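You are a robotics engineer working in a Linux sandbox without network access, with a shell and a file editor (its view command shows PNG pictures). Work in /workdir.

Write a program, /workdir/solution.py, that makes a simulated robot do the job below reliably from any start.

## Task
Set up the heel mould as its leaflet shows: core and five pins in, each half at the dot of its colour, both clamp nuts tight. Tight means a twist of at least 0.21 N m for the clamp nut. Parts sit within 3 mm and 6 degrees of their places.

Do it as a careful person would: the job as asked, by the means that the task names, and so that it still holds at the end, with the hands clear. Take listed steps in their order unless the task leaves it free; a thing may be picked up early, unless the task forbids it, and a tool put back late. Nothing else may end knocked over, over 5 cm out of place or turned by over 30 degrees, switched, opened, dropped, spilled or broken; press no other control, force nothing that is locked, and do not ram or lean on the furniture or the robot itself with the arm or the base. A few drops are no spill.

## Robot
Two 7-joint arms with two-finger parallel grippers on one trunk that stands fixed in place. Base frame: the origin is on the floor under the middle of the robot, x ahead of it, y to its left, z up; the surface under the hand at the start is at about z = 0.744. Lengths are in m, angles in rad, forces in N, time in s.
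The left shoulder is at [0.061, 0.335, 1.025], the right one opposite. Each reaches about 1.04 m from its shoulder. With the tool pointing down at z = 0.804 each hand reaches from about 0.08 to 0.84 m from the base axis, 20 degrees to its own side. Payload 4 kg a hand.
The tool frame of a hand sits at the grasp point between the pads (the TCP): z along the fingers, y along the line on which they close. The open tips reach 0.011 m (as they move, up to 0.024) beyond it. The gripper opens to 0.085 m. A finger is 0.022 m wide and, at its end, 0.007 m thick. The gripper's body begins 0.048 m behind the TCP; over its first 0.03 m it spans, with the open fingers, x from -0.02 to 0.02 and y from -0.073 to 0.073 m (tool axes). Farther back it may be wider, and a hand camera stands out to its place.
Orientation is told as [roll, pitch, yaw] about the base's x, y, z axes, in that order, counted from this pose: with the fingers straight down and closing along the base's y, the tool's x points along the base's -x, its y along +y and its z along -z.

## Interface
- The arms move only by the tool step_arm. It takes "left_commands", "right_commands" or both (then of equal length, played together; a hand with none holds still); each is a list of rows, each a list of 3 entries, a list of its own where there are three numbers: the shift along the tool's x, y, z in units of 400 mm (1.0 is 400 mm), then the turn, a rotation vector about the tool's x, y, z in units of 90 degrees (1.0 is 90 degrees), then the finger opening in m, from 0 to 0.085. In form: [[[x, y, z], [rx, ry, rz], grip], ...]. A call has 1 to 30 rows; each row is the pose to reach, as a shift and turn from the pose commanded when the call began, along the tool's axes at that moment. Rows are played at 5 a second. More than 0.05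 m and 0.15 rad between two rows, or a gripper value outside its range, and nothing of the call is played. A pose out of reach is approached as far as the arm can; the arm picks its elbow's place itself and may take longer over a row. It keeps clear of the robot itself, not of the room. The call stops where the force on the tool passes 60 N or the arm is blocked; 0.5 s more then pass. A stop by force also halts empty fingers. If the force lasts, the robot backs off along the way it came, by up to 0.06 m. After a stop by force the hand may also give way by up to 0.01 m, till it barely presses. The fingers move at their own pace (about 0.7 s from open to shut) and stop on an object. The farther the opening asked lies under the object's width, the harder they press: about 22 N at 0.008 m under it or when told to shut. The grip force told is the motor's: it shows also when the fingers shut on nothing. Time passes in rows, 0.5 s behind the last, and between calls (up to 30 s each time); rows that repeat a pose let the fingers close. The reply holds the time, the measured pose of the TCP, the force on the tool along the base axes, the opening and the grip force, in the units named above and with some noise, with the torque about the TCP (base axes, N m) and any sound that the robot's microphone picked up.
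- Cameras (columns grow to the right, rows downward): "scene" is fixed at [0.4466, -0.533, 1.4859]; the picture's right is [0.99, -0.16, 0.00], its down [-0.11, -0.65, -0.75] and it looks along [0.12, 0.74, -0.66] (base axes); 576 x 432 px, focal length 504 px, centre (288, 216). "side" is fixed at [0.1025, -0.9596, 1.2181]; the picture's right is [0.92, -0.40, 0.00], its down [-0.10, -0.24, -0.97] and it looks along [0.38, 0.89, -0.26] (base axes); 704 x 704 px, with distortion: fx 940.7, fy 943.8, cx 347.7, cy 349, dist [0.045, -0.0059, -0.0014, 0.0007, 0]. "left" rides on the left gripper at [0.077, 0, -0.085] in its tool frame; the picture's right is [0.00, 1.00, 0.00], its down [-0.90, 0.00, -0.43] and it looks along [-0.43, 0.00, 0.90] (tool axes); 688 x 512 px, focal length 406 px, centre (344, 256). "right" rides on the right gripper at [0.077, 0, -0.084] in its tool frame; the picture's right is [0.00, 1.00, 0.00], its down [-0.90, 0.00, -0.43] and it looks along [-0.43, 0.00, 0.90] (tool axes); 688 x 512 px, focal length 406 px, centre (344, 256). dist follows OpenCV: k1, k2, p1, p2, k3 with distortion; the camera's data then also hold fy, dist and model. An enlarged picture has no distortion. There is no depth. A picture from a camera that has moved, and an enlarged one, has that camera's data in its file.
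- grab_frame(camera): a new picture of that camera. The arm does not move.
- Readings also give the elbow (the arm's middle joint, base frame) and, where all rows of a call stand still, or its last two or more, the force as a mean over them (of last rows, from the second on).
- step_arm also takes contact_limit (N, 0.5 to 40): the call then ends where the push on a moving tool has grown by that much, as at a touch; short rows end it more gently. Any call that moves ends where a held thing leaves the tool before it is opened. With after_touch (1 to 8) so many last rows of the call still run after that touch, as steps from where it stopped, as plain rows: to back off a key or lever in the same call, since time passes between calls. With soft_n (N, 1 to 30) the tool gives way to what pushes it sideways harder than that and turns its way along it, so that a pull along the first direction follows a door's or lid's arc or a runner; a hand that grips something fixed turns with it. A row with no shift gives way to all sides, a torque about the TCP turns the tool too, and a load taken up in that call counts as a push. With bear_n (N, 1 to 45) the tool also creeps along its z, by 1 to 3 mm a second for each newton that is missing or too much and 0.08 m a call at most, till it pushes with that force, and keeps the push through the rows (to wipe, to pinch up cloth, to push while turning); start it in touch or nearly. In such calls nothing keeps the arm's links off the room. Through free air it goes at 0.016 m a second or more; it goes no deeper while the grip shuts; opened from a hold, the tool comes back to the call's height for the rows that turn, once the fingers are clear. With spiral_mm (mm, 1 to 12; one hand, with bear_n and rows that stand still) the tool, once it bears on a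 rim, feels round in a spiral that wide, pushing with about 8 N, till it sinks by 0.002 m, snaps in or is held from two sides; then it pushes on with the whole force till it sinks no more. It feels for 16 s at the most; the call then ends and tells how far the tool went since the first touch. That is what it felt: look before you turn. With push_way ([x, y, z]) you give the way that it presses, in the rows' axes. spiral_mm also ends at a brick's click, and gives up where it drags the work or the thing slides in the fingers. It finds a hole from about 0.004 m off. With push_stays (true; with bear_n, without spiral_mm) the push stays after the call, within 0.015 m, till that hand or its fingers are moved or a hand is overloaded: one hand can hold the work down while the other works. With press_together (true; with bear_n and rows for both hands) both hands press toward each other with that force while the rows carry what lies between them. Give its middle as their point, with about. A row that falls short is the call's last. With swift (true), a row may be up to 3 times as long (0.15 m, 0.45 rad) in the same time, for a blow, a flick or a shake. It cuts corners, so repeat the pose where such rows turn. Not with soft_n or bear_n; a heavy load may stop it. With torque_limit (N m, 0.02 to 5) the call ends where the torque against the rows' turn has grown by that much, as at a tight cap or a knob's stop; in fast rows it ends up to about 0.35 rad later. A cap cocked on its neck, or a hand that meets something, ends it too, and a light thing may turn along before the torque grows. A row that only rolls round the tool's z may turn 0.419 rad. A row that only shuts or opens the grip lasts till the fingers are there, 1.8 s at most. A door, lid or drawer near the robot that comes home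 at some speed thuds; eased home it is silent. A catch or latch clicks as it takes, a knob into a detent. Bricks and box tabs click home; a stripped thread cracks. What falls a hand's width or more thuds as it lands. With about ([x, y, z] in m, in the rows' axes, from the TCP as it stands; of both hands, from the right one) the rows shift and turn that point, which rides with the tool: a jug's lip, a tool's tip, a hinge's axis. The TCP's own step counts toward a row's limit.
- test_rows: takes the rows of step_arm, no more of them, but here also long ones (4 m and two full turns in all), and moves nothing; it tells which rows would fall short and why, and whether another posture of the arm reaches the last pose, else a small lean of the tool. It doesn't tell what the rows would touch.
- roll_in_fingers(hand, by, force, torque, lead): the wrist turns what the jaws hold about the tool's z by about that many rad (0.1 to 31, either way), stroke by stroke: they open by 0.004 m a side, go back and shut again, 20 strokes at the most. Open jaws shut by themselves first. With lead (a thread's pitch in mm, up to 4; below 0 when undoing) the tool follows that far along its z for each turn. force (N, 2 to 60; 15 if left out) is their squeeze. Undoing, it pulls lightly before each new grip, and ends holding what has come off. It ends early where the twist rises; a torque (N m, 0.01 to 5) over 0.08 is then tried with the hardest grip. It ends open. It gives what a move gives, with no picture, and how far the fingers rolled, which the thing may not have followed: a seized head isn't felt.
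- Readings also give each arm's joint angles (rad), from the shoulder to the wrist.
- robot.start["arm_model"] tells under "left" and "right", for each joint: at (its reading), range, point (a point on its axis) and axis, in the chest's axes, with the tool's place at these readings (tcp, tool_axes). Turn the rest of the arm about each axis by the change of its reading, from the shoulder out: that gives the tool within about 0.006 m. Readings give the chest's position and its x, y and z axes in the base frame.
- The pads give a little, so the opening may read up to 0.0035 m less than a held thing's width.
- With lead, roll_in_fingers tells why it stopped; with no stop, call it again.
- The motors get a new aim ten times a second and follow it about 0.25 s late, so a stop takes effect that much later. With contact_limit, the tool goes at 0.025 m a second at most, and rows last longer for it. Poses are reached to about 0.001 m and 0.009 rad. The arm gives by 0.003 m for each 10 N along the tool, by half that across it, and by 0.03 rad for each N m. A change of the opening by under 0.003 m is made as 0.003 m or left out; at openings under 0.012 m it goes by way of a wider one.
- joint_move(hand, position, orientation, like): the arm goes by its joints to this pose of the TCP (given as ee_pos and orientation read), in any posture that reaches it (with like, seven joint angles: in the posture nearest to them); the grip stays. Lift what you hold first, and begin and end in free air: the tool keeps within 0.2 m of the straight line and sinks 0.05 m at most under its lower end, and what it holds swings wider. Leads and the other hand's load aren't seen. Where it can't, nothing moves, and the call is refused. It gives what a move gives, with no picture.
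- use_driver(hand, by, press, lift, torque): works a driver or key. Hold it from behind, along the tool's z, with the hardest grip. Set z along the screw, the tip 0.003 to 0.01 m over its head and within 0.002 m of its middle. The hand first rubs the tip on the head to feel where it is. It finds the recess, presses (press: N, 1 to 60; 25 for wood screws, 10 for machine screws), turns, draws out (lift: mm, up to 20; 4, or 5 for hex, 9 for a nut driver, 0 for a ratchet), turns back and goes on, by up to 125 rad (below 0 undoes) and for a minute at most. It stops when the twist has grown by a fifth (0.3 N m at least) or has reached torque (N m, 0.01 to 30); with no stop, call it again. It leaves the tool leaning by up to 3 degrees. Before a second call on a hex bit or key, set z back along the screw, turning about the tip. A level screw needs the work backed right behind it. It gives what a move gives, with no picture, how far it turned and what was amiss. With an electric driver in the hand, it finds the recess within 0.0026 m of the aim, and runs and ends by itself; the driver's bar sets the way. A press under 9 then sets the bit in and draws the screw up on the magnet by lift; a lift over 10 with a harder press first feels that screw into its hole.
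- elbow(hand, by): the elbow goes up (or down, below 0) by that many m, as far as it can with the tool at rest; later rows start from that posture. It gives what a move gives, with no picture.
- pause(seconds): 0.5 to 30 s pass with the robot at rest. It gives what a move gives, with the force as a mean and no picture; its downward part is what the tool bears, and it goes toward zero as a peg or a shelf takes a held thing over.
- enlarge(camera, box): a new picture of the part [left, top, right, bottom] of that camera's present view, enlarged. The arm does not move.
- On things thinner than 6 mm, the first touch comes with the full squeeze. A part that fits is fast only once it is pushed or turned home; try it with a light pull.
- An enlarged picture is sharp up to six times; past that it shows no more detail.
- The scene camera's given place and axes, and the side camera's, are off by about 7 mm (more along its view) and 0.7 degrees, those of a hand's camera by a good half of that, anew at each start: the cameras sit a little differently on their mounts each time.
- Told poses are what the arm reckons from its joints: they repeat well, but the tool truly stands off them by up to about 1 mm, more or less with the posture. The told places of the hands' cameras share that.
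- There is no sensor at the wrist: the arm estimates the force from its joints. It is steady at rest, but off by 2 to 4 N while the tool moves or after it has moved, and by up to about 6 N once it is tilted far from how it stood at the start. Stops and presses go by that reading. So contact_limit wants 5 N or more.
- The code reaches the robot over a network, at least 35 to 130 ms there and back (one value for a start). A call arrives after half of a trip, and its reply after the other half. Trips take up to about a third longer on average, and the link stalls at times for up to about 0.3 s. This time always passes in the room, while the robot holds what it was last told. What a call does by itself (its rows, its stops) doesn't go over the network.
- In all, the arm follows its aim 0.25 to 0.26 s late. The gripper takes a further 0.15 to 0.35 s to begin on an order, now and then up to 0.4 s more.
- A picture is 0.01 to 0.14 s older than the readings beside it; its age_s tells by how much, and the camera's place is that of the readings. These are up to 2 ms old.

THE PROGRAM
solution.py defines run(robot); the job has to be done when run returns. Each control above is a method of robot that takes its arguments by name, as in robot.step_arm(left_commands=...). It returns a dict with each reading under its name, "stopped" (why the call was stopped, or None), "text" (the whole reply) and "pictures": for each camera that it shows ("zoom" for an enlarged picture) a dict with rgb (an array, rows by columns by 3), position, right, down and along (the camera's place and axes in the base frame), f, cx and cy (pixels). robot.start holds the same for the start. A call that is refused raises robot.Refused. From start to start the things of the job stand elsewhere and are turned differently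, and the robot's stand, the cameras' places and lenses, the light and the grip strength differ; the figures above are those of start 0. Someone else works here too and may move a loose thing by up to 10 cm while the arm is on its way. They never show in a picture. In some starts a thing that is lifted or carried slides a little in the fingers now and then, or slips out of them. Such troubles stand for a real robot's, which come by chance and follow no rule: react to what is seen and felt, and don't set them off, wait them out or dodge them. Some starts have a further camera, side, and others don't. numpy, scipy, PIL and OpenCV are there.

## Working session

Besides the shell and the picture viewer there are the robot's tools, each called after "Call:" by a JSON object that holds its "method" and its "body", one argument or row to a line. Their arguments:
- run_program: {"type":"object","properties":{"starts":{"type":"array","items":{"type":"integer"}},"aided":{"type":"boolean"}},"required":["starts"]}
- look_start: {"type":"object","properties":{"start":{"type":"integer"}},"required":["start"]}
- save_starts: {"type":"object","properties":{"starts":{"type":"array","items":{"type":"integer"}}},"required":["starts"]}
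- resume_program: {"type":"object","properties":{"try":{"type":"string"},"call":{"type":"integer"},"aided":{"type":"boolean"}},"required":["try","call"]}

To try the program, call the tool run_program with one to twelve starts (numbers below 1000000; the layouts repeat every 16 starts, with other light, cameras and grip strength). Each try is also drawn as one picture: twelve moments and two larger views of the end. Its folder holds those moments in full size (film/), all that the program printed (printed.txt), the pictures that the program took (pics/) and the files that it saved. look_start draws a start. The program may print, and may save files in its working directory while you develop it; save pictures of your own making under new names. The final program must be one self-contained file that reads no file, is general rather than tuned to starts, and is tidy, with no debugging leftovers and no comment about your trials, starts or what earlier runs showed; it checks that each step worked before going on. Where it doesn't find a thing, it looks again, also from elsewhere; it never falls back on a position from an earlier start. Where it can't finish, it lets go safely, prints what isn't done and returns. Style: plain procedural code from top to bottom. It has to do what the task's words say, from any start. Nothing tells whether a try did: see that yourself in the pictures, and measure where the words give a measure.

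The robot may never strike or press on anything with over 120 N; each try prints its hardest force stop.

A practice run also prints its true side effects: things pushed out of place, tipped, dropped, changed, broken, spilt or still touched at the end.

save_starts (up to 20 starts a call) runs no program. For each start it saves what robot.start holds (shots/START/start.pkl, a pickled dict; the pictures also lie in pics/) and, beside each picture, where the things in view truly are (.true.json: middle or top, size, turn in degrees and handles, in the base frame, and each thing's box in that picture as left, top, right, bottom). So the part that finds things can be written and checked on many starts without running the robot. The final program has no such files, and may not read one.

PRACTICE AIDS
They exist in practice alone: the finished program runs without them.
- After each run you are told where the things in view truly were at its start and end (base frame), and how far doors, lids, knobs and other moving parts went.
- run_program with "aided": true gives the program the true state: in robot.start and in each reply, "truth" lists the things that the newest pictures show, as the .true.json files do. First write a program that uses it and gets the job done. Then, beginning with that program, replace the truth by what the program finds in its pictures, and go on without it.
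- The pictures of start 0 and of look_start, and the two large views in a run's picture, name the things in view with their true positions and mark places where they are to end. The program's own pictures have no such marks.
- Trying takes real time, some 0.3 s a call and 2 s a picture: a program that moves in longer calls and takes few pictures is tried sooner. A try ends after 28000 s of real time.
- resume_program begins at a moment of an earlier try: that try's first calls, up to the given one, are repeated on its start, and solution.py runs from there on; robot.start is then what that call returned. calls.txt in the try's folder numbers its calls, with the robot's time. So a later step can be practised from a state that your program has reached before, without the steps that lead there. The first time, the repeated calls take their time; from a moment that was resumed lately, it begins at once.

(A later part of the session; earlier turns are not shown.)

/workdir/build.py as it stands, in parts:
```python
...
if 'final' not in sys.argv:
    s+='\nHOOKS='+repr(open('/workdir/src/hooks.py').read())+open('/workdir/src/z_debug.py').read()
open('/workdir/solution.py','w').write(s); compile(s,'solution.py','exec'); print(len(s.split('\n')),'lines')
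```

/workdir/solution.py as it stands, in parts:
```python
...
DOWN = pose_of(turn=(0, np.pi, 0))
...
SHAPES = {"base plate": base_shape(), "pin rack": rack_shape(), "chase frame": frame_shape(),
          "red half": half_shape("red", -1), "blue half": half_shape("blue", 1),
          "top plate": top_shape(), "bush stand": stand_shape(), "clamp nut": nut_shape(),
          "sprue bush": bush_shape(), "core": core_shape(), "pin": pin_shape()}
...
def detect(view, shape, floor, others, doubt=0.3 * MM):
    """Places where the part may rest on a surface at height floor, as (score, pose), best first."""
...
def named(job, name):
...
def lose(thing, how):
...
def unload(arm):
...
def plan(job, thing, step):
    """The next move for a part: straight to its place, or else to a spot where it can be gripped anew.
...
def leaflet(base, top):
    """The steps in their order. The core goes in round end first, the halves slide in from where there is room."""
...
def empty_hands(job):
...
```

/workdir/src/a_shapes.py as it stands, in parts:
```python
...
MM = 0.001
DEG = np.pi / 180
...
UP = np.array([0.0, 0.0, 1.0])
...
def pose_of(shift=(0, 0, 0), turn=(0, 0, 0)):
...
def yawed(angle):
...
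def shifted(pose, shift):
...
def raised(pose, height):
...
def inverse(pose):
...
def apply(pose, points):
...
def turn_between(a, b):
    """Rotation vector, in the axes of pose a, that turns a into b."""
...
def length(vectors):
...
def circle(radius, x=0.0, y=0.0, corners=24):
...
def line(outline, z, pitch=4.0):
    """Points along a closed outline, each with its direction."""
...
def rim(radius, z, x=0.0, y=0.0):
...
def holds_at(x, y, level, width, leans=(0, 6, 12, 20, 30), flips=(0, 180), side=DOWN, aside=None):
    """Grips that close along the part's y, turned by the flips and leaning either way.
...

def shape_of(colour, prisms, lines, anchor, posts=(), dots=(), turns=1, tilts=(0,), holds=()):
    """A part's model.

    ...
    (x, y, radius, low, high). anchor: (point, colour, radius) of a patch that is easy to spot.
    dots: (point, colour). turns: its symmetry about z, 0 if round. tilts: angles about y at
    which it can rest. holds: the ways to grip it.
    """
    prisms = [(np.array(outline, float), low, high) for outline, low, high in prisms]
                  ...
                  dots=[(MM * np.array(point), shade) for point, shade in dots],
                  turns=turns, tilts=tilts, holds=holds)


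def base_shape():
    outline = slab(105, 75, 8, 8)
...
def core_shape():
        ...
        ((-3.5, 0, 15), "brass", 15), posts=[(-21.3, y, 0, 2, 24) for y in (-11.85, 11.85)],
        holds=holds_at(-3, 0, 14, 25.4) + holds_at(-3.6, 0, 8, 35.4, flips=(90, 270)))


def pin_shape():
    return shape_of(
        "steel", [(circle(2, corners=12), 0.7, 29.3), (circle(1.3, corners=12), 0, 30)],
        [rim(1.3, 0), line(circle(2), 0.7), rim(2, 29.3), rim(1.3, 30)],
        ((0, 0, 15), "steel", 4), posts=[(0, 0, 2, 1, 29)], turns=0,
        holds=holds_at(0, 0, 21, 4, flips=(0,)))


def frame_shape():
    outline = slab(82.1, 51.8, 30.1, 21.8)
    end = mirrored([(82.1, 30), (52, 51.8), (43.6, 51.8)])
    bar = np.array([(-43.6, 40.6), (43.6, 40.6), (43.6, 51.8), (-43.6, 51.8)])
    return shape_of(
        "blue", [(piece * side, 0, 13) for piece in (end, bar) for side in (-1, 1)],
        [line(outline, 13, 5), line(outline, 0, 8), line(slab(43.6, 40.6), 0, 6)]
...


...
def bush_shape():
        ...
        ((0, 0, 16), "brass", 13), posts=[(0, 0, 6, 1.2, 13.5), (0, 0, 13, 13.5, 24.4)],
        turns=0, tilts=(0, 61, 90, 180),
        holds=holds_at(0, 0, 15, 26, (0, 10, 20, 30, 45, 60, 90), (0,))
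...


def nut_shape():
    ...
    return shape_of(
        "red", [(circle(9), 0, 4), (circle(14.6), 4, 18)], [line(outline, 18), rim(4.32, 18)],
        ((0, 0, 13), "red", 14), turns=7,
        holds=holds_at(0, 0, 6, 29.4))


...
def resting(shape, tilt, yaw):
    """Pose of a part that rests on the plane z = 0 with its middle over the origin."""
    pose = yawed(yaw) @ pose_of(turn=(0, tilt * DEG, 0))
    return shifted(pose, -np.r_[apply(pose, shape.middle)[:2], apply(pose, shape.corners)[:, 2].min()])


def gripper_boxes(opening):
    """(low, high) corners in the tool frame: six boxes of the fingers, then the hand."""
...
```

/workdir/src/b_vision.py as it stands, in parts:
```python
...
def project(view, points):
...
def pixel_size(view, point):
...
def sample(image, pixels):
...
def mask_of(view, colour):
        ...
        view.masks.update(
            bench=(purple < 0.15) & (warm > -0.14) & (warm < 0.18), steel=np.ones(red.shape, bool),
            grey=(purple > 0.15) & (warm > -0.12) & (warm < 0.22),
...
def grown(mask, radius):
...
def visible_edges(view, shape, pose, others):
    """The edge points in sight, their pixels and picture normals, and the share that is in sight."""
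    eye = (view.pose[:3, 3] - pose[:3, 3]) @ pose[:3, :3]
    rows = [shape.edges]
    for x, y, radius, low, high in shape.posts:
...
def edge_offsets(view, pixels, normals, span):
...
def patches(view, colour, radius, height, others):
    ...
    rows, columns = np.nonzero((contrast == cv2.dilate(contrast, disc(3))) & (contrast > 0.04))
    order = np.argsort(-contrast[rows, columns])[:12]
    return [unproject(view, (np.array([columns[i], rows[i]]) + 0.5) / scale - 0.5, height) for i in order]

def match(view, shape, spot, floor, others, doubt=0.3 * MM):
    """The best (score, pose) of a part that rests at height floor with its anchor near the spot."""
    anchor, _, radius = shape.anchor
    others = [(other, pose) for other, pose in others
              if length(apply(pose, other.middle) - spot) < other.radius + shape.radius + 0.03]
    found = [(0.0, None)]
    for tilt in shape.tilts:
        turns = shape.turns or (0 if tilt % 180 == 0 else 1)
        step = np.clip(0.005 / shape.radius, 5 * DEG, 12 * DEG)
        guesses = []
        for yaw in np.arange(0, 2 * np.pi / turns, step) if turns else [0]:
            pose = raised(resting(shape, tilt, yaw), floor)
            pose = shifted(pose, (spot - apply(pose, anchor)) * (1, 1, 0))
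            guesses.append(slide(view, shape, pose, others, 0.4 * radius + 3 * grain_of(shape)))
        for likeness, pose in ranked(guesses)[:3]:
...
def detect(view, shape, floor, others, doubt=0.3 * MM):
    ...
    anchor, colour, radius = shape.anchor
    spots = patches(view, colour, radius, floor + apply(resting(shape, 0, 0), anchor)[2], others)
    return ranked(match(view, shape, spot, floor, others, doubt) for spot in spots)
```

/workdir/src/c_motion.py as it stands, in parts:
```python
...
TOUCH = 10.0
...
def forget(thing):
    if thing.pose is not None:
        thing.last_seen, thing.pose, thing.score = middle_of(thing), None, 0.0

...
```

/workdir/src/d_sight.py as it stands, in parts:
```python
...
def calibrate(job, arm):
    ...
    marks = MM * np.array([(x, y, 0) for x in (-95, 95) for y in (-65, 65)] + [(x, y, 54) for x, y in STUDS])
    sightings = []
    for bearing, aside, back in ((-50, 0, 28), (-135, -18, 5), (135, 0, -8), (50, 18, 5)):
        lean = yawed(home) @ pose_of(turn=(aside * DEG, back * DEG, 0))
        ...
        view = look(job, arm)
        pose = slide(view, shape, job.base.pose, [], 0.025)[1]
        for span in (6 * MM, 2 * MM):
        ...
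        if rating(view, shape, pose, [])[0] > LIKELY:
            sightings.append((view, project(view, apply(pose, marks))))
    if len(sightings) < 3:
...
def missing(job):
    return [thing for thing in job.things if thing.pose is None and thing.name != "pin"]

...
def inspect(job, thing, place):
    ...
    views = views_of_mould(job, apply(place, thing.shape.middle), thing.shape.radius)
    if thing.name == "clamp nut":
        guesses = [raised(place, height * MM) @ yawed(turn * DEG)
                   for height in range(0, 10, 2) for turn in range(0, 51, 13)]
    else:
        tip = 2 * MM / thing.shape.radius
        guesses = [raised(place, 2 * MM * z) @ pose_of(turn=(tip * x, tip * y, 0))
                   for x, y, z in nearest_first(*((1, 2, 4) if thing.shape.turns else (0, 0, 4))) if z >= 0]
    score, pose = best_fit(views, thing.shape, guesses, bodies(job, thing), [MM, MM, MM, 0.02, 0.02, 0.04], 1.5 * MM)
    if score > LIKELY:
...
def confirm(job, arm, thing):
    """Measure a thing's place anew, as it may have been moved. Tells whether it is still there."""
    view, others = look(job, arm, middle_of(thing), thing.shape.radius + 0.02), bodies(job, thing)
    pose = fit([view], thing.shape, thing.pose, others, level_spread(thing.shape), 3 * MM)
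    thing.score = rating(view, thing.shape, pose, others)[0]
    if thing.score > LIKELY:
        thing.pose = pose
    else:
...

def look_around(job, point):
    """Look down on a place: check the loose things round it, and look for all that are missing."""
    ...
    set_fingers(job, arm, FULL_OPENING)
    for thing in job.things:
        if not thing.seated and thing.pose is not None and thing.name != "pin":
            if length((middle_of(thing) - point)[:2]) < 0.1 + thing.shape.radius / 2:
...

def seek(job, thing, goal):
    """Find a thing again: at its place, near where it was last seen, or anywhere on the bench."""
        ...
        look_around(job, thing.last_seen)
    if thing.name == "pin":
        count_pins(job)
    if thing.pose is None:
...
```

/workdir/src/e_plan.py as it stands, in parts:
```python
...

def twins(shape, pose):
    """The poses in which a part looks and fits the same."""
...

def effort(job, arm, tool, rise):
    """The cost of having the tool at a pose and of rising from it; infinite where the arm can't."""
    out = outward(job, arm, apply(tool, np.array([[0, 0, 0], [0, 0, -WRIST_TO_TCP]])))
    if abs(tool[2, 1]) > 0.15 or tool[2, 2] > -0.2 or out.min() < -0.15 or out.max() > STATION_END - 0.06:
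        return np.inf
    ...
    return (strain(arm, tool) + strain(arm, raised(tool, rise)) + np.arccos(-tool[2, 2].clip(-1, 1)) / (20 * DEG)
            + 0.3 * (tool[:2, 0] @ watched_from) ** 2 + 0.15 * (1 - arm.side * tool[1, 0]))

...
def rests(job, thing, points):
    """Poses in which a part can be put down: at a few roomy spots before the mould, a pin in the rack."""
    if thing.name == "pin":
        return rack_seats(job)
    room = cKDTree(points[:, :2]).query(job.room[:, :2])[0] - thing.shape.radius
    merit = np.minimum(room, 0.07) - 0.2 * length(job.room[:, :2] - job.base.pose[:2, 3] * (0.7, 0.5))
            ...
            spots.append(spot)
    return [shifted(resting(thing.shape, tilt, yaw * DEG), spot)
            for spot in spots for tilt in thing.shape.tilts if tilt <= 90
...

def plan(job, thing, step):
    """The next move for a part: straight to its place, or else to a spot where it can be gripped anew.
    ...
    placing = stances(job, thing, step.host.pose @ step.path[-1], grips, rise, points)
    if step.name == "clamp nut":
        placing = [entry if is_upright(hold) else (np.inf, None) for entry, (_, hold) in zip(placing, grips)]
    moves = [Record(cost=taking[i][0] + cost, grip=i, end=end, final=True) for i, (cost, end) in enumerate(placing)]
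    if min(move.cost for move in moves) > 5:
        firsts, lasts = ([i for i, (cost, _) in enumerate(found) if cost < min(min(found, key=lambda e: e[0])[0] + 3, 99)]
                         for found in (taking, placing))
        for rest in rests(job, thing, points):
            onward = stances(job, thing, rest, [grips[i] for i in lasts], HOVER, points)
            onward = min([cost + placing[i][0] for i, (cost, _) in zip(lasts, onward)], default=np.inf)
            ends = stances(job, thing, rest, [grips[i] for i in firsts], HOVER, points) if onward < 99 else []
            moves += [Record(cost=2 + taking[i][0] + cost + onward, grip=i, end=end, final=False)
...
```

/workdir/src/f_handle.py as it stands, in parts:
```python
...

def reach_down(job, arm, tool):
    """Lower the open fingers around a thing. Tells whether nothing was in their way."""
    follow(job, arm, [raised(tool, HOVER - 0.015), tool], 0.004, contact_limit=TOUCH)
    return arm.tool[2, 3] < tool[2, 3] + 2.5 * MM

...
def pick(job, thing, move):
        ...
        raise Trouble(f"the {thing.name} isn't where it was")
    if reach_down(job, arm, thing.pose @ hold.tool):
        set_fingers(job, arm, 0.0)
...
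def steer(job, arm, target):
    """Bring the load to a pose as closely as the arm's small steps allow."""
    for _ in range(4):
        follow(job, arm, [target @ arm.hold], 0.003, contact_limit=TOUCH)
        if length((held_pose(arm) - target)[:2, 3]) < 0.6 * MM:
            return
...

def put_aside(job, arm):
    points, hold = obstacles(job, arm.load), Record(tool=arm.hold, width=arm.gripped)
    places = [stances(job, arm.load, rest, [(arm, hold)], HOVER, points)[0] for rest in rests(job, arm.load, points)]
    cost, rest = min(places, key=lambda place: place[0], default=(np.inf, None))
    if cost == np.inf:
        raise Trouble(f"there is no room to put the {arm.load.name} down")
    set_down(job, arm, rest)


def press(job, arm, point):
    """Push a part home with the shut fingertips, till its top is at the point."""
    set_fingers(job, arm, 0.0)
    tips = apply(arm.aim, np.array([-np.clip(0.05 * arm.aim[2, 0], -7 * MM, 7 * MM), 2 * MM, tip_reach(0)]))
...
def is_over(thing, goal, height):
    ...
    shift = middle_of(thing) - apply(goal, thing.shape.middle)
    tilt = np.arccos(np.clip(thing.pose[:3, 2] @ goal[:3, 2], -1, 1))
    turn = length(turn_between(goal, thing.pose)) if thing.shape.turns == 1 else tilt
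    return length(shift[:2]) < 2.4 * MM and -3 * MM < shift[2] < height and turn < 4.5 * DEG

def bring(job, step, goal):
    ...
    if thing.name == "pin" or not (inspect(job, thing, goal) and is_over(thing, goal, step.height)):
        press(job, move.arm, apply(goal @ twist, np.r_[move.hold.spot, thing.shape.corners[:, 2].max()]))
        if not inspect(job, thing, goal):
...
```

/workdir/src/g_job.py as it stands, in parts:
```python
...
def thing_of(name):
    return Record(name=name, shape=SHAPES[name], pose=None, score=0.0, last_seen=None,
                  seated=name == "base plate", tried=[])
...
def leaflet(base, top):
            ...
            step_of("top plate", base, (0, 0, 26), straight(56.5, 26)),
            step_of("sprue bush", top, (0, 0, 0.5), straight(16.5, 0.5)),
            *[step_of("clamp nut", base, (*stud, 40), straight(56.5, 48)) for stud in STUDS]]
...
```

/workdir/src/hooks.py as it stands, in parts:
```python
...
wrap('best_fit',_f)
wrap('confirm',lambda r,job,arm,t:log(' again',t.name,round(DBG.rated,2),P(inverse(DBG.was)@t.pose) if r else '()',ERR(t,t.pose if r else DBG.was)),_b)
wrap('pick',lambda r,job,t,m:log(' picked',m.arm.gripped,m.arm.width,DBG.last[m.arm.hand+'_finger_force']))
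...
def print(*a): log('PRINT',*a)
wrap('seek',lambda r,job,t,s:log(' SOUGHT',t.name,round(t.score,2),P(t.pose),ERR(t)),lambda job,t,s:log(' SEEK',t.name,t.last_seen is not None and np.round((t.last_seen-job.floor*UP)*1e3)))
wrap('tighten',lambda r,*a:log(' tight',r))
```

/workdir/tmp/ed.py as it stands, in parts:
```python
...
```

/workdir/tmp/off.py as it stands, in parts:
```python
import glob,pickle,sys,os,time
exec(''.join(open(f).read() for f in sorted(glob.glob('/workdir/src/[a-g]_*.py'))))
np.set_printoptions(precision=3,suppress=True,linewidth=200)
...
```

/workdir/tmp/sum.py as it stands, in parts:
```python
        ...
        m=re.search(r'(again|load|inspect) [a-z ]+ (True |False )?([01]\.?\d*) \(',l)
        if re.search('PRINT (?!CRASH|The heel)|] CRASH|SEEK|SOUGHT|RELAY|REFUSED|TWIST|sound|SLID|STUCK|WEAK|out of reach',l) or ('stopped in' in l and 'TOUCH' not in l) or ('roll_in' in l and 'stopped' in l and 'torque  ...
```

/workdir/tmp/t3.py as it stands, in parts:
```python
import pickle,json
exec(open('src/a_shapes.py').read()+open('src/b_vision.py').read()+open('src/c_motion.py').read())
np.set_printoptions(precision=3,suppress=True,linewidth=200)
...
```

```bash
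cd /workdir && export OMP_NUM_THREADS=1 OPENBLAS_NUM_THREADS=1 && cat > tmp/e.py <<'E'
exec(open('/workdir/tmp/ed.py').read())
sub('a_shapes.py',
('''dots=(), turns=1, tilts=(0,), holds=()):''','''dots=(), turns=1, reversible=False, tilts=((0, 0),), holds=()):'''),
('''    dots: (point, colour). turns: its symmetry about z, 0 if round. tilts: angles about y at
    which it can rest. holds: the ways to grip it.
''','''    dots: (point, colour). turns: its symmetry about z, 0 if round. reversible: the same upside
    down. tilts: angles about x or y at which it can rest. holds: the ways to grip it.
'''),
('turns=turns, tilts=tilts','turns=turns, reversible=reversible, tilts=tilts'),
('''        holds=holds_at(-3, 0, 14, 25.4) + holds_at(-3.6, 0, 8, 35.4, flips=(90, 270)))''',
'''        reversible=True, tilts=((0, 0), (90, 0), (0, -90)),
        holds=holds_at(-3, 0, 14, 25.4) + holds_at(-3, 0, 8, 25.4, (45,))
        + holds_at(-3.6, 0, 8, 35.4, (0, 12, 30, 45), (90, 270)))'''),
(('def pin_shape','def frame_shape'),'''def pin_shape():
    """A pin that lies is gripped no deeper than it is thick: slanting near its end, or else square, or end to end."""
    holds = holds_at(0, 0, 21, 4, flips=(0,))
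    for lean in (45, 60, 90):
        holds += holds_at(0, 0, 26 - 22 * np.sin(lean * DEG), 4, (lean,), (0,), aside=22 * np.cos(lean * DEG) - 1.4)
    for x in (-9.5, 0, 9.5):
        holds += holds_at(x, -1.4, 15, 30, (0,), (0,), pose_of(turn=(90 * DEG, 0, 0)))
    return shape_of(
        "grey", [(circle(2, corners=12), 0.7, 29.3), (circle(1.3, corners=12), 0, 30)],
        [rim(1.3, 0), line(circle(2), 0.7), rim(2, 29.3), rim(1.3, 30)],
        ((0, 0, 15), "grey", 5), posts=[(0, 0, 2, 1, 29)], turns=0, reversible=True, tilts=((0, 90),), holds=holds)


'''),
('tilts=(0, 61, 90, 180)','tilts=((0, 0), (0, 61), (0, 90), (0, 180))'),
('''turns=7,
        holds=holds_at(0, 0, 6, 29.4))''','''turns=7, tilts=((0, 0), (0, -90), (0, 180)),
        holds=holds_at(0, 0, 6, 29.4, (0, 6, 12, 20, 30, 45, 90)) + holds_at(0, 0, 17, 29.4, (0, 45), side=np.eye(4)))'''),
('[line(outline, 18), rim(4.32, 18)]','[line(outline, 18), line(outline, 4)[::2], rim(4.32, 18), rim(9, 0)]'),
('pose_of(turn=(0, tilt * DEG, 0))\n    return shifted','pose_of(turn=np.r_[tilt, 0] * DEG)\n    return shifted'),
('def gripper_boxes','''def yaws_of(shape, tilt, step):
    """Angles about the vertical, a step apart, at which a part that rests at this tilt looks different."""
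    turns = shape.turns if sum(tilt) % 180 == 0 else 1
    return np.arange(0, 2 * np.pi / turns, step) if turns else [0]


def twins(shape, pose):
    """The poses in which a part looks and fits the same."""
    count = shape.turns or 24
    flip = pose_of(2 * shape.middle * UP, (np.pi, 0, 0))
    return [side @ yawed(2 * np.pi * i / count) for side in [pose, pose @ flip][:1 + shape.reversible] for i in range(count)]


def gripper_boxes'''))
sub('b_vision.py',(''' steel=np.ones(red.shape, bool),''',''),
('''        turns = shape.turns or (0 if tilt % 180 == 0 else 1)
        step = np.clip(0.005 / shape.radius, 5 * DEG, 12 * DEG)
        guesses = []
        for yaw in np.arange(0, 2 * np.pi / turns, step) if turns else [0]:
            pose = raised(resting(shape, tilt, yaw), floor)
            pose = shifted(pose, (spot - apply(pose, anchor)) * (1, 1, 0))
''','''        guesses = []
        for pose in trial_poses(shape, tilt):
            pose = shifted(pose, np.r_[(spot - apply(pose, anchor))[:2], floor])
'''),
('''    others = [(other, pose) for other, pose in others
              if length(apply(pose, other.middle) - spot) < other.radius + shape.radius + 0.03]
''','''    others = bodies_near(others, spot, shape.radius + 0.03)
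'''),
('def match(','''def trial_poses(shape, tilt):
    return [resting(shape, tilt, yaw) for yaw in yaws_of(shape, tilt, np.clip(0.005 / shape.radius, 5 * DEG, 12 * DEG))]


def bodies_near(bodies, point, distance):
    return [(shape, pose) for shape, pose in bodies if length(apply(pose, shape.middle) - point) < shape.radius + distance]


def match('''),
('resting(shape, 0, 0)','resting(shape, shape.tilts[0], 0)'))
sub('c_motion.py',('thing.last_seen, thing.pose, thing.score = middle_of(thing), None, 0.0','thing.last_pose, thing.pose, thing.score = thing.pose, None, 0.0'))
sub('d_sight.py',
(('        pose = slide(view, shape, job.base.pose, [], 0.025)','            sightings.append'),'''        starts = (slide(view, shape, raised(job.base.pose, 0.012 * z), [], 0.04)[1] for z, in nearest_first(2))
        score, pose = best_fit([view], shape, (fit([view], shape, start, [], spread, 6 * MM) for start in starts),
                               [], spread, 2 * MM)
        if score > LIKELY:
'''),
('    sightings = []\n','    sightings, spread = [], [0.01] * 3 + [0.02] * 3\n'),
('''    return [thing for thing in job.things if thing.pose is None and thing.name != "pin"]''',
'''    """The things to look for on the bench; a pin is among them only once it has gone astray."""
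    return [thing for thing in job.things if thing.pose is None and (thing.name != "pin" or thing.last_pose is not None)]'''),
(('    pose = fit([view], thing.shape, thing.pose, others, level_spread','    if thing.score > LIKELY:\n        thing.pose = pose'),'''    guesses = [shifted(thing.pose, (2.5 * MM * x, 2.5 * MM * y, 0)) for x, y in nearest_first(1, 1)]
    thing.score, pose = best_fit([view], thing.shape, guesses, bodies(job, thing), level_spread(thing.shape), 2.5 * MM)
'''),
('''    view, others = look(job, arm, middle_of(thing), thing.shape.radius + 0.02), bodies(job, thing)
''','''    view = look(job, arm, middle_of(thing), thing.shape.radius + 0.02)
'''),
(('def look_around','    for thing in job.things:\n        if not thing.seated'),'''def look_down(job, point, aside=0.0):
    """Bring a camera over a point, or so far aside of it. Gives its arm."""
    arm = max(job.arms, key=lambda arm: outward(job, arm, point))
    way = 1 if outward(job, arm, point) > 0.25 else -1
    make_way(job, arm)
    approach(job, arm, overhead(arm, (point[0] - aside, point[1], job.floor), way))
    set_fingers(job, arm, FULL_OPENING)
    return arm


def look_around(job, point):
    """Look down on a place: check the loose things round it, and look for all that are missing."""
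    arm = look_down(job, point)
'''),
(('def seek(',None),'''def height_map(job):
    """The height of whatever is known to stand on the bench, in cells of 2 mm."""
    heights = np.full((800, 700), job.floor, np.float32)
    points = obstacles(job)
    columns, rows = np.clip(np.rint(cell_of(points)), 0, (699, 799)).astype(int).T
    np.maximum.at(heights, (rows, columns), points[:, 2])
    return cv2.morphologyEx(heights, cv2.MORPH_CLOSE, np.ones((3, 3)))


def cell_of(points):
    return (points[:, :2] + (0, 0.8)) / (2 * MM)


def settled(heights, shape, pose):
    """The pose in which a part comes to lie if it is let down here, or None if it would tumble on."""
    for _ in range(3):
        middle, points = apply(pose, shape.middle), apply(pose, shape.skin[shape.normals @ pose[2, :3] < -0.4])
        depths = np.c_[(points - middle)[:, :2], sample(heights, cell_of(points)) - points[:, 2]]
        planes = ConvexHull(np.vstack([depths, -UP]), qhull_options="QJ").equations
        planes = planes[planes[:, 2] > 1e-3]
        plane = planes[np.argmax(planes[:, 3] / planes[:, 2])]
        if plane[2] < 0.7:
            return None
        turn = np.cross(UP, plane[:3])
        pose = pose_of(middle - plane[3] / plane[2] * UP, turn) @ shifted(pose, -middle)
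        if length(turn) < 0.03:
            break
    return pose


def find_fallen(job, thing):
    """Look from two sides for a part that may have come down on other things, near where it was last."""
    shape, centre = thing.shape, apply(thing.last_pose, thing.shape.middle) * (1, 1, 0) + (job.floor + 0.02) * UP
    views = [look(job, look_down(job, centre, aside), centre, 0.1 + shape.radius) for aside in (0, 0.12)]
    heights, coloured = height_map(job), grown(mask_of(views[0], shape.colour), 0.012 / pixel_size(views[0], centre))
    trials = [pose for tilt in shape.tilts for pose in trial_poses(shape, tilt)
              if shape.radius < 0.04 or any(close_to(pose, twin, np.inf, 45 * DEG) for twin in twins(shape, thing.last_pose))]

    def nudged(pose, span):
        pose = settled(heights, shape, pose)
        if pose is None:
            return 0.0, None
        return slide(views[0], shape, pose, bodies_near(bodies(job), pose[:3, 3], shape.radius + 0.01), span)

    guesses = [shifted(pose, centre + (0.016 * x, 0.016 * y, 0)) for x, y in nearest_first(6, 6)[:129] for pose in trials]
    guesses = [nudged(pose, 0.009) for pose in guesses
               if sample(coloured, project(views[0], apply(pose, shape.corners))).mean() > 0.9]
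    guesses = ranked(nudged(pose, 0.004) for likeness, pose in ranked(guesses)[:150] if likeness > 0)[:60]
    score, pose = best_fit(views, shape, [pose for likeness, pose in guesses if likeness > 0] or [thing.last_pose],
                           bodies(job), [3 * MM, 3 * MM, MM, 0.03, 0.03, 0.1], 3 * grain_of(shape))
    if score * colouring(views[0], shape, pose, bodies(job)) > LIKELY:
        thing.score, thing.pose = score, pose


def seek(job, thing, goal):
    """Find a thing again: at its place, near where it was last, or anywhere on the bench."""
    if thing.last_pose is not None:
        last = apply(thing.last_pose, thing.shape.middle)
        if length((last - apply(goal, thing.shape.middle))[:2]) < 0.03:
            for arm in job.arms:
                stand_by(job, arm)
            if inspect(job, thing, goal):
                return
        look_around(job, last)
    if thing.pose is None and thing.name == "pin":
        count_pins(job)
    if thing.pose is None and thing.last_pose is not None:
        find_fallen(job, thing)
    if thing.pose is None:
        survey(job)
    if thing.pose is None:
        job.things.sort(key=lambda other: other is thing)
        raise Trouble(f"the {thing.name} is nowhere to be seen")
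'''))
sub('e_plan.py',(('def twins','def effort'),''),
('if abs(tool[2, 1]) > 0.15 or','if abs(tool[2, 1]) > 0.55 or'),
('''            + 0.3 * (tool[:2, 0]''','''            + 10 * abs(tool[2, 1]) + 0.3 * (tool[:2, 0]'''),
('''at a few roomy spots before the mould, a pin in the rack."""
    if thing.name == "pin":
        return rack_seats(job)
''','''at a few roomy spots before the mould, a pin also in the rack."""
'''),
(('    return [shifted(resting(thing.shape, tilt, yaw * DEG)','def plan'),'''    seats = [raised(seat, 6.5 * MM) for seat in rack_seats(job) if thing.name == "pin"]
    return seats + [shifted(resting(thing.shape, tilt, yaw), spot) for spot in spots
                    for tilt in thing.shape.tilts if sum(tilt) <= 90 for yaw in yaws_of(thing.shape, tilt, 30 * DEG)]


'''),
('''    if step.name == "clamp nut":
        placing =''','''    lead_in = step.host.pose @ step.path[0] @ inverse(step.host.pose @ step.path[-1])
    placing = [(cost if end is None else cost + strain(arm, lead_in @ end @ hold.tool), end)
               for (cost, end), (arm, hold) in zip(placing, grips)]
    if step.name == "clamp nut":
        placing ='''))
sub('f_handle.py',
('''    if reach_down(job, arm, thing.pose @ hold.tool):''','''    thin = np.ptp(apply(thing.pose, thing.shape.corners)[:, 2]) < 8 * MM
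    if reach_down(job, arm, thing.pose @ hold.tool, 2 * MM * thin):'''),
(('def reach_down','    return arm.tool[2, 3] <'),'''def reach_down(job, arm, tool, further=0.0):
    """Lower the open fingers around a thing, or further, to touch what it lies on. Tells whether they got there."""
    follow(job, arm, [raised(tool, HOVER - 0.015), raised(tool, -further)], 0.004, contact_limit=TOUCH)
'''),
('''    if thing.name == "pin":
        put_in(job, arm, [raised(rest, 0.014), rest])''','''    if thing.name == "pin" and abs(rest[2, 2]) > 0.9:
        put_in(job, arm, [raised(rest, 7 * MM), rest])'''),
('''    for _ in range(4):
        measure_load(job, arm)
        steer(job, arm, path[0])''','''    for aside in (0, 0, 1.2 * MM, -1.2 * MM):
        measure_load(job, arm)
        arm.hold = arm.hold @ pose_of((aside, 0, 0))
        steer(job, arm, path[0])'''),
(('def put_aside','def press'),'''def put_aside(job, arm):
    """Put the load down where it rests well, or failing that the way it hangs."""
    thing, points, hold = arm.load, obstacles(job), Record(tool=arm.hold, width=arm.gripped)
    choices = rests(job, thing, points)
    cost, rest = ranked(stances(job, thing, rest, [(arm, hold)], HOVER, points)[0] for rest in choices)[-1]
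    if cost == np.inf:
        rest = shifted(held_pose(arm), (choices[-1] - held_pose(arm))[:3, 3])
        rest = raised(rest, job.floor - lowest(rest @ arm.hold, swept_boxes(arm)))
    set_down(job, arm, rest)


'''),
(('    tilt = np.arccos(np.clip(thing.pose','    return length(shift[:2])'),'''    nearest = min(twins(thing.shape, thing.pose), key=lambda twin: length(turn_between(goal, twin)))
    turn = length(turn_between(goal, nearest)[:3 if thing.shape.turns in (1, 2) else 2])
'''),
('''        press(job, move.arm, apply(goal @ twist, np.r_[move.hold.spot, thing.shape.corners[:, 2].max()]))''',
'''        spot = apply(goal @ twist, np.r_[move.hold.spot, 0])
        press(job, move.arm, np.r_[spot[:2], apply(goal, thing.shape.corners)[:, 2].max()])'''))
sub('g_job.py',('last_seen=None','last_pose=None'),('straight(16.5, 0.5)','straight(16.5, 3)'))
sub('hooks.py',('t.last_seen is not None and np.round((t.last_seen-','t.last_pose is not None and np.round((t.last_pose[:3,3]-'),('round(DBG.rated,2),P(inverse(DBG.was)','round(DBG.fit[0],2),P(inverse(DBG.was)'))
E
python3 tmp/e.py; cat >> src/hooks.py <<'E'
wrap('find_fallen',lambda r,job,t:log(' FALLEN',t.name,round(DBG.fit[0],2),t.pose is not None,P(DBG.fit[1]),ERR(t,DBG.fit[1])))
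import os
E
python3 build.py; sed -i 's/SEEK|SOUGHT/SEEK|FALLEN|DROP|SOUGHT/' tmp/sum.py; cat tmp/t6.py; ls tmp/*.py | tr '\n' ' '
```

```text
1671 lines
exec(open('tmp/off.py').read())
for d in sys.argv[1:]:
    if not os.path.exists(d+'/job.pkl'): continue
    r=Run(int(d.split('/')[-1][:3]),int(d.split('start')[1])); job=r.job; job.rack=r.thing('pin rack')
    if not any(t.name=='pin' for t in job.things):
        for s in rack_seats(job): job.things.append(thing_of('pin')); job.things[-1].pose=s
    out=[]
    for st in leaflet(job.base,r.thing('top plate')):
        t=next(t for t in job.things if t.name==st.name and not t.seated); t0=time.time(); o=st.name[:4]
        try:
            for k in range(4):
                if t.pose is None: break
                m=plan(job,t,st); o+=f" {m.arm.hand[0]}{np.degrees(np.arccos(min(1,-(m.start@m.hold.tool)[2,2]))):.0f}/{np.degrees(np.arccos(min(1,-(m.end@m.hold.tool)[2,2]))):.0f}:{m.cost:.1f}"+('x' if m.hold.width!=t.shape.holds[0].width else ''); t.pose=m.end
                if m.final: break
        except Trouble: o+=' FAIL'
        t.pose,t.seated=st.host.pose@st.goal,True
        if k or 'FAIL' in o or 'x' in o or m.cost>2.5: out.append(o+(f' ({time.time()-t0:.0f}s)' if time.time()-t0>1.5 else ''))
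    print(d[-8:],' | '.join(out),flush=True)
tmp/calls.py tmp/e.py tmp/ed.py tmp/f_job_old.py tmp/geo.py tmp/hooks_with_twist.py tmp/lib0.py tmp/m1.py tmp/m2.py tmp/m3.py tmp/m4.py tmp/m5.py tmp/ml.py tmp/mlall.py tmp/mlset.py tmp/mlv.py tmp/mont.py tmp/off.py tmp/overview.py tmp/reg.py tmp/sh.py tmp/sum.py tmp/t1.py tmp/t2.py tmp/t3.py tmp/t4.py tmp/t5.py tmp/t6.py tmp/t7.py tmp/t8.py tmp/x.py 
```

```bash
cd /workdir && export OMP_NUM_THREADS=1 OPENBLAS_NUM_THREADS=1 && cat > tmp/e.py <<'E'
exec(open('/workdir/tmp/ed.py').read())
sub('d_sight.py',('''        tip = 2 * MM / thing.shape.radius
''',''),('''    if thing.name == "clamp nut":
        guesses = [raised(place, height''','''    tip = 2 * MM / thing.shape.radius
    if thing.name == "clamp nut":
        guesses = [raised(place, height'''),('[MM, MM, MM, 0.02, 0.02, 0.04]','[MM] * 3 + [max(0.02, 0.4 * tip)] * 2 + [0.04]'))
sub('f_handle.py',('turn < 4.5 * DEG','turn < 5.3 * DEG'))
E
python3 tmp/e.py; cat > src/drops.py <<'E'
_follow=follow
DBG.dropped=[]; DBG.rng=None
def follow(job,arm,poses,pace=0.045,**o):
    if DBG.rng is None: DBG.rng=np.random.default_rng(int(job.robot.start['pictures']['left']['rgb'].sum()))
    t=arm.load
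    if t is not None and pace==0.045 and len(poses)>3 and not any(t is d for d in DBG.dropped) and any(k in t.name for k in DROPS):
        DBG.dropped.append(t); k=int(DBG.rng.integers(1,len(poses)-1))
        _follow(job,arm,poses[:k]); unload(arm); arm.opening=min(0.085,arm.gripped+0.012)
        _follow(job,arm,[arm.aim]*2+[poses[k]]); log(' DROP',t.name,k,len(poses),P(inverse(job.base.pose)@t.pose))
        t.pose=held_pose(arm); lose(t,'was dropped')
    return _follow(job,arm,poses,pace,**o)
def persist(job,task,*d):
    lost=0
    for _ in range(9):
        try:
            empty_hands(job)
            if task(job,*d): return True
        except (Trouble, job.robot.Refused) as e:
            if 'was dropped' not in str(e): print(e)
            lost+='nowhere' in str(e) or 'no way' in str(e)
            if lost: break
    if task is fit_part:
        t=d[0].thing; t.seated=True; log('PRINT GAVE UP',t.name,[(np.round(apply(inverse(job.base.pose),np.array(x['centre']))*1e3).tolist(),x['tilt']) for x in DBG.truth.get(TN.get(t.name,t.name),[])])
        return t.name in('pin','core','sprue bush')
    return False
def clamp(job,steps): return True
def run_down(*a): pass
E
cat > build.py <<'E'
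import sys,glob
s=''.join(open(f).read() for f in sorted(glob.glob('/workdir/src/[a-g]_*.py')))
if 'final' not in sys.argv:
    h=open('/workdir/src/hooks.py').read()
    if 'drop' in sys.argv: h+=f'DROPS={sys.argv[2:] or [""]}\n'+open('/workdir/src/drops.py').read()
    s+='\nHOOKS='+repr(h)+open('/workdir/src/z_debug.py').read()
open('/workdir/solution.py','w').write(s); compile(s,'solution.py','exec'); print(len(s.split('\n')),'lines')
E
python3 tmp/t6.py runs/017_* runs/016_start{0,14}; cat > tmp/x.py <<'E'
exec(open('/workdir/tmp/off.py').read())
r=Run(16,0); j=r.at(130); v=r.view(130); sh=SHAPES['pin']
t0=time.time(); D=detect(v,sh,j.floor,bodies(j)); print([(round(s,2),P(p)) for s,p in D[:3]],time.time()-t0)
v=r.view(128); s,p=match(v,sh,apply(D[0][1],sh.middle),j.floor,bodies(j)); print(s,P(p))
t=[t for t in named(j,'pin') if t.pose is None][0]; t.last_pose=pose_of((.698,.11,j.floor+.1))
look=lambda *a:v; look_down=lambda *a:None
t0=time.time(); find_fallen(j,t); print(t.score,P(t.pose),time.time()-t0)
t.pose=p
for st in leaflet(j.base,r.thing('top plate'))[2:6]:
    t0=time.time(); t.tried=[]; m=plan(j,t,st); print(m.final,m.cost,m.grip,P(m.start@m.hold.tool@DOWN),P(m.end@m.hold.tool@DOWN),time.time()-t0)
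E
python3 tmp/x.py
```

```text
_start10 
_start12 
_start13 
_start15 
_start16 spru l1/60:3.7
7_start8 
6_start0 spru l1/60:3.7
_start14 spru r45/45:13.3 r45/45:4.9 (3s)
[(np.float64(0.66), '(712.6 106.9 746.5 | -10.3 90.0 0.0)'), (np.float64(0.43), '(814.7 337.0 746.5 | -93.6 90.0 0.0)'), (np.float64(0.42), '(844.3 -41.4 746.4 | 86.1 90.0 0.0)')] 0.5119528770446777
0.40055660054811126 (712.3 104.0 746.4 | -15.6 90.0 0.0)
0.0 None 4.69304084777832
False 10.400206478005678 13 (726.7 108.0 768.9 | -0.0 -0.0 -164.4) (390.0 -35.0 768.9 | 0.0 0.0 -180.0) 1.853180170059204<sys>:0: UserWarning: Gimbal lock detected. Setting third angle to zero since it is not possible to uniquely determine all angles.
Traceback (most recent call last):
  File "/workdir/tmp/x.py", line 10, in <module>
    t0=time.time(); t.tried=[]; m=plan(j,t,st); print(m.final,m.cost,m.grip,P(m.start@m.hold.tool@DOWN),P(m.end@m.hold.tool@DOWN),time.time()-t0)
                                  ~~~~^^^^^^^^
  File "<string>", line 1292, in plan
Trouble: there is no way to grip the pin where it is
```

```bash
cd /workdir && export OMP_NUM_THREADS=1 OPENBLAS_NUM_THREADS=1 && sed -i '1a import warnings; warnings.filterwarnings("ignore")' tmp/off.py && cat > tmp/x.py <<'E'
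__name__='x'
exec(open('/workdir/tmp/ml.py').read())
r=Run(16,0); j=r.at(130); v=r.view(130); sh=SHAPES['pin']
D=detect(v,sh,j.floor,bodies(j)); a=crop(v,sh,[D[0][1]],[],S=450)
v=r.view(128); s,p=match(v,sh,apply(D[0][1],sh.middle),j.floor,bodies(j)); print(s,P(p),[t for t in r.truth['core pin'] if t['tilt']>45])
v.image/=1.3
cv2.imwrite('tmp/a.png',np.hstack([a,crop(v,sh,[p],[],S=450)]))
E
python3 tmp/x.py
```

```text
0.40055660054811126 (712.3 104.0 746.4 | -15.6 90.0 0.0) [{'name': 'core pin', 'centre': [0.736, 0.111, 0.747], 'size': [0.004, 0.004, 0.03], 'yaw': 106.0, 'tilt': 90, 'foot_top_z': [0.744, 0.749]}]
```

View /workdir/tmp/a.png

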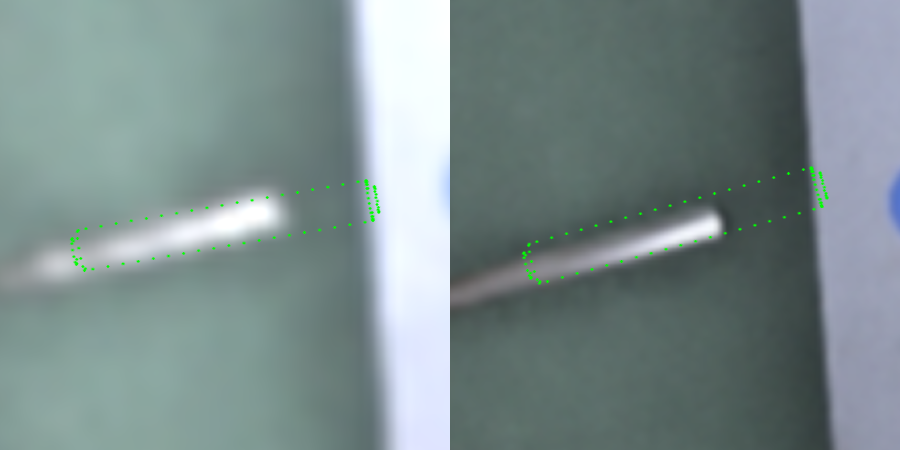

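```bash
cd /workdir && export OMP_NUM_THREADS=1 OPENBLAS_NUM_THREADS=1 && cat > tmp/x.py <<'E'
__name__='x'
exec(open('/workdir/tmp/ml.py').read())
r=Run(16,0); j=r.at(130); sh=SHAPES['pin']; v=r.view(128); ims=[]
p0=shifted(resting(sh,(0,90),16*DEG),(.736,.111,j.floor))
for d in (-6,-3,0,3):
    p=fit([v],sh,p0@pose_of((0,0,d*MM)),bodies(j),level_spread(sh),1.5*MM)
    print(d,P(inverse(p0)@p),rating(v,sh,p,bodies(j)),colouring(v,sh,p,bodies(j)),slide(v,sh,p,bodies(j),.001)[0])
    if d==0:
        pts,px,n,_=visible_edges(v,sh,p,[]); o,s=edge_offsets(v,px,n,3); print(o.round(1),s.round()); q=p
v.image/=1.3
cv2.imwrite('tmp/a.png',crop(v,sh,[q],[],S=600))
E
python3 tmp/x.py
```

```text
-6 (-0.0 -0.1 -5.3 | 0.8 -0.0 -0.0) (np.float32(0.32278836), np.float64(1.0)) 0.5941983656167835 0.24666276574134827
-3 (-0.0 -0.2 -0.9 | 0.6 -0.0 -0.0) (np.float32(0.34985876), np.float64(1.0)) 0.7142857142857143 0.3488980531692505
0 (-0.0 -0.2 0.4 | 0.7 -0.0 -0.0) (np.float32(0.5364616), np.float64(1.0)) 0.7539682539682541 0.36811187863349915
[ 1.6  1.5  1.6 -1.1 -1.2 -1.3 -1.2 -1.5 -1.2  2.8  2.   1.8 -0.1  0.1  0.3  0.6  1.   0.5  0.4  0.6  0.6  0.6  0.5  0.4  0.4  0.5  0.8  1.3  1.7  0.6  0.2  0.2  0.2  1.7  1.3  1.   1.3 -0.3 -0.6
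 -0.  -1.9 -1.  -0.6 -0.6 -1.3  1.3  1.  -0.1 -0.8  0.1  0.   0.1  0.  -0.  -0.1 -0.2 -0.2 -0.2 -0.1 -0.1 -0.   0.1  0.1  0.   0.  -0.3 -0.2  0.4  2.6  3.  -3.5  1.2  2.4  0.7  2.   2.3  2.2  2.9
  1.9  0.2  1.7  2.   0.9  1.1  1.6  1.8 -2.2] [ 90. 112. 110.  67. 105. 102.  68.  34.  15.  40.  31.  53. 107.  93.  78.  85.  52.  69.  88. 104. 108.  95.  64.  37.  19.   8.   5.   5.   6.   5.   9.  20.   7.  19.  16.  15.   3.   4.   4.
   2.  13.   6.   6.   5.   4.   3.   4.   1.   3.  95. 108. 106. 102.  95.  83.  70.  64.  53.  46.  36.  32.  30.  26.  26.  27.  23.  25.  20.   4.   5.   0.   2.   5.   3.   7.   7.   7.   6.
   5.   5.   6.   6.   3.   4.   4.   3.   7.]
3 (-0.0 -0.2 2.9 | 0.9 0.0 0.0) (np.float32(0.4250557), np.float64(1.0)) 0.7936507936507937 0.2500186264514923
```

View /workdir/tmp/a.png

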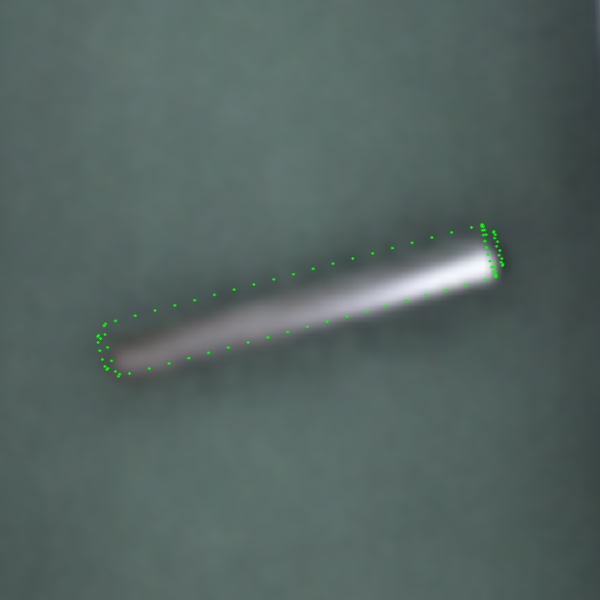

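```bash
cd /workdir && export OMP_NUM_THREADS=1 OPENBLAS_NUM_THREADS=1 && cat > tmp/e.py <<'E'
exec(open('/workdir/tmp/ed.py').read())
sub('a_shapes.py',(('def pin_shape','def frame_shape'),'''def pin_shape():
    """A pin that lies looks thinner, as its flanks mirror the ground, and is gripped no deeper than it is thick."""
    holds = holds_at(0, 0, 21, 4, flips=(0,))
    for lean in (45, 60, 90):
        holds += holds_at(0, 0, 26 - 22 * np.sin(lean * DEG), 4, (lean,), (0,), aside=22 * np.cos(lean * DEG) - 1.4)
    for x in (-9.5, 0, 9.5):
        holds += holds_at(x, -1.4, 15, 30, (0,), (0,), pose_of(turn=(90 * DEG, 0, 0)))
    anchor = (0, 0, 15), "grey", 8
    pin = shape_of(
        "grey", [(circle(2, corners=12), 0.7, 29.3), (circle(1.3, corners=12), 0, 30)],
        [rim(1.3, 0), line(circle(2), 0.7), rim(2, 29.3), rim(1.3, 30)],
        anchor, posts=[(0, 0, 2, 1, 29)], turns=0, reversible=True, tilts=((0, 90),), holds=holds)
    pin.lying = shape_of("grey", [(circle(1.4, corners=12), 0.7, 29.3)], [rim(1.3, 0.7), rim(1.3, 29.3)],
                         anchor, posts=[(0, 0, 1.4, 1, 29)])
    return pin


'''),('tilts=tilts, holds=holds)\n\n\ndef base','tilts=tilts, holds=holds, lying=None)\n\n\ndef base'))
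sub('b_vision.py',('''    eye = (view.pose[:3, 3] - pose[:3, 3]) @ pose[:3, :3]
    rows = [shape.edges]''','''    if shape.lying and abs(pose[2, 2]) < 0.5:
        shape = shape.lying
    eye = (view.pose[:3, 3] - pose[:3, 3]) @ pose[:3, :3]
    rows = [shape.edges]'''),('[rows, columns])[:12]','[rows, columns])[:16]'))
sub('e_plan.py',(('        firsts, lasts =','        for rest in rests'),'''        firsts, lasts = ([i for i, (cost, _) in enumerate(found) if cost < np.inf] for found in (taking, placing))
'''),('if onward < 99','if onward < np.inf'))
E
python3 tmp/e.py;cat > tmp/x.py <<'E'
exec(open('/workdir/tmp/off.py').read())
r=Run(16,0); j=r.at(130); v=r.view(130); sh=SHAPES['pin']
t0=time.time(); D=detect(v,sh,j.floor,bodies(j)); print([(round(s,2),P(p)) for s,p in D[:3]],time.time()-t0)
print(np.array(patches(v,'grey',.008,j.floor,bodies(j)))[:,:2].T)
v=r.view(128); s,p=match(v,sh,apply(D[0][1],sh.middle),j.floor,bodies(j)); print(s,P(p))
t=[t for t in named(j,'pin') if t.pose is None][0]; t.last_pose=pose_of((.698,.11,j.floor+.1))
look=lambda *a:v; look_down=lambda *a:None
t0=time.time(); find_fallen(j,t); print(t.score,P(t.pose),time.time()-t0)
t.pose=p=shifted(resting(sh,(0,90),16*DEG),(.736,.111,j.floor))
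for st in leaflet(j.base,r.thing('top plate'))[2:6]:
    t.pose=p
    for k in range(3):
        t0=time.time(); t.tried=[]; m=plan(j,t,st); print(m.final,round(m.cost,1),m.grip,P(m.start@m.hold.tool@DOWN),P(m.end@m.hold.tool@DOWN),round(time.time()-t0)); t.pose=m.end
        if m.final: break
E
python3 tmp/x.py
```

```text
[(np.float64(0.81), '(741.8 113.2 746.5 | 165.3 90.0 0.0)'), (np.float64(0.36), '(839.1 15.1 746.4 | -94.6 90.0 0.0)'), (np.float64(0.33), '(838.3 26.3 746.4 | 85.5 90.0 0.0)')] 0.5982301235198975
[[ 1.055  0.825  0.828  1.052  1.054  1.054  1.055  0.851  0.964  0.897  0.949  0.84   0.842  0.844  0.731  0.822]
 [-0.137  0.361  0.239  0.275  0.058  0.022 -0.095 -0.059  0.274  0.203  0.253  0.294  0.057  0.033  0.11   0.306]]
0.5931744140139159 (712.4 106.2 746.4 | -12.1 90.0 0.0)
0.0 None 2.8398077487945557
False 8.1 14 (736.0 111.0 768.9 | 0.0 -0.0 -164.0) (390.0 -35.0 768.9 | 0.0 -0.0 180.0) 2
True 4.8 28 (410.1 -35.0 769.7 | 0.0 -45.0 180.0) (595.5 123.2 797.2 | 0.0 45.0 169.8) 0
False 9.9 14 (736.0 111.0 768.9 | 0.0 -0.0 -164.0) (390.0 -35.0 768.9 | 0.0 -0.0 180.0) 2
True 6.7 28 (410.1 -35.0 769.7 | 0.0 -45.0 180.0) (641.4 55.3 797.2 | -0.0 45.0 -85.2) 4Traceback (most recent call last):
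  File "/workdir/tmp/x.py", line 13, in <module>
    t0=time.time(); t.tried=[]; m=plan(j,t,st); print(m.final,round(m.cost,1),m.grip,P(m.start@m.hold.tool@DOWN),P(m.end@m.hold.tool@DOWN),round(time.time()-t0)); t.pose=m.end
                                  ~~~~^^^^^^^^
  File "<string>", line 1297, in plan
Trouble: there is no way to grip the pin where it is
```

```bash
cd /workdir && export OMP_NUM_THREADS=1 OPENBLAS_NUM_THREADS=1 && cat > tmp/e.py <<'E'
exec(open('/workdir/tmp/ed.py').read())
sub('b_vision.py',('np.argsort(-contrast[rows, columns])[:16]','np.argsort((contrast * (far - 1))[rows, columns])[:12]'),('0.4 * radius + 3 * grain_of(shape))','max(0.4 * radius + 3 * grain_of(shape), 0.01))'))
E
python3 tmp/e.py;cat > tmp/x.py <<'E'
exec(open('/workdir/tmp/off.py').read())
r=Run(16,0); j=r.at(130); v=r.view(130); sh=SHAPES['pin']
t0=time.time(); D=detect(v,sh,j.floor,bodies(j)); print([(round(s,2),P(p)) for s,p in D[:3]],time.time()-t0)
v=r.view(128); s,p=match(v,sh,apply(D[0][1],sh.middle),j.floor,bodies(j)); print(s,P(p))
t=[t for t in named(j,'pin') if t.pose is None][0]; t.last_pose=pose_of((.698,.11,j.floor+.1))
H=height_map(j); print(P(settled(H,sh,raised(p,.02))))
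look=lambda *a:v; look_down=lambda *a:None
_b=best_fit
def best_fit(*a):
    r=_b(*a); print(len(a[2]),[P(x) for x in a[2][:4]],r[0],P(r[1])); return r
t0=time.time(); find_fallen(j,t); print(t.score,P(t.pose),time.time()-t0)
pts=obstacles(j,t)
for rest in rests(j,t,pts)[:2]:
  for arm in j.arms:
    for hi in (9,11):
        h=sh.holds[hi]; print(arm.hand,hi,' '.join(f"{np.arctan2(*(tw@h.tool)[1::-1,2])/DEG:.0f}:{effort(j,arm,tw@h.tool,HOVER):.1f}/{crowding(j,pts,tw@h.tool,.013):.1f}" for tw in twins(sh,rest) if effort(j,arm,tw@h.tool,HOVER)<99))
E
python3 tmp/x.py
```

```text
[(np.float64(0.81), '(741.8 113.2 746.5 | 165.3 90.0 0.0)'), (np.float64(0.33), '(820.0 259.5 746.4 | 85.3 90.0 0.0)'), (np.float64(0.32), '(814.2 333.4 746.4 | -93.4 90.0 0.0)')] 0.44793224334716797
0.5638854371176826 (721.7 107.4 746.4 | -15.2 90.0 0.0)
(721.7 107.4 746.3 | -15.2 90.0 0.0)
60 ['(721.0 108.1 746.3 | -12.0 90.0 0.0)', '(750.4 114.3 746.3 | 168.0 90.0 0.0)', '(648.1 115.7 782.7 | -89.7 89.7 102.3)', '(620.9 105.7 782.7 | 118.6 89.5 94.6)'] 0.9109424352645874 (647.9 115.4 782.4 | -14.3 88.7 175.1)
0.0 None 2.6918301582336426
left 9 -87:2.7/1.4 -72:2.4/0.0 -57:2.4/0.5 -42:3.6/0.6 3:3.6/1.8 18:2.5/inf
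left 11 -87:3.5/inf -72:3.1/inf -57:4.7/inf 18:4.7/inf
right 9 -27:3.9/inf -12:2.5/3.2 3:2.4/1.8 48:3.5/0.0 63:2.4/0.0 78:2.4/0.0
right 11 -27:3.6/inf -12:3.4/inf 63:4.3/inf 78:3.1/inf
left 9 -87:2.6/0.9 -72:2.4/2.3 -57:2.4/3.4 -42:3.2/inf 18:2.5/2.3 33:2.6/inf
left 11 -87:3.5/inf -72:3.1/inf -57:4.3/inf 33:3.3/inf
right 9 -12:2.5/3.0 3:2.4/3.2 48:3.8/0.1 63:2.4/0.0 78:2.4/0.0
right 11 -12:3.2/inf 63:4.4/inf 78:3.1/inf
```

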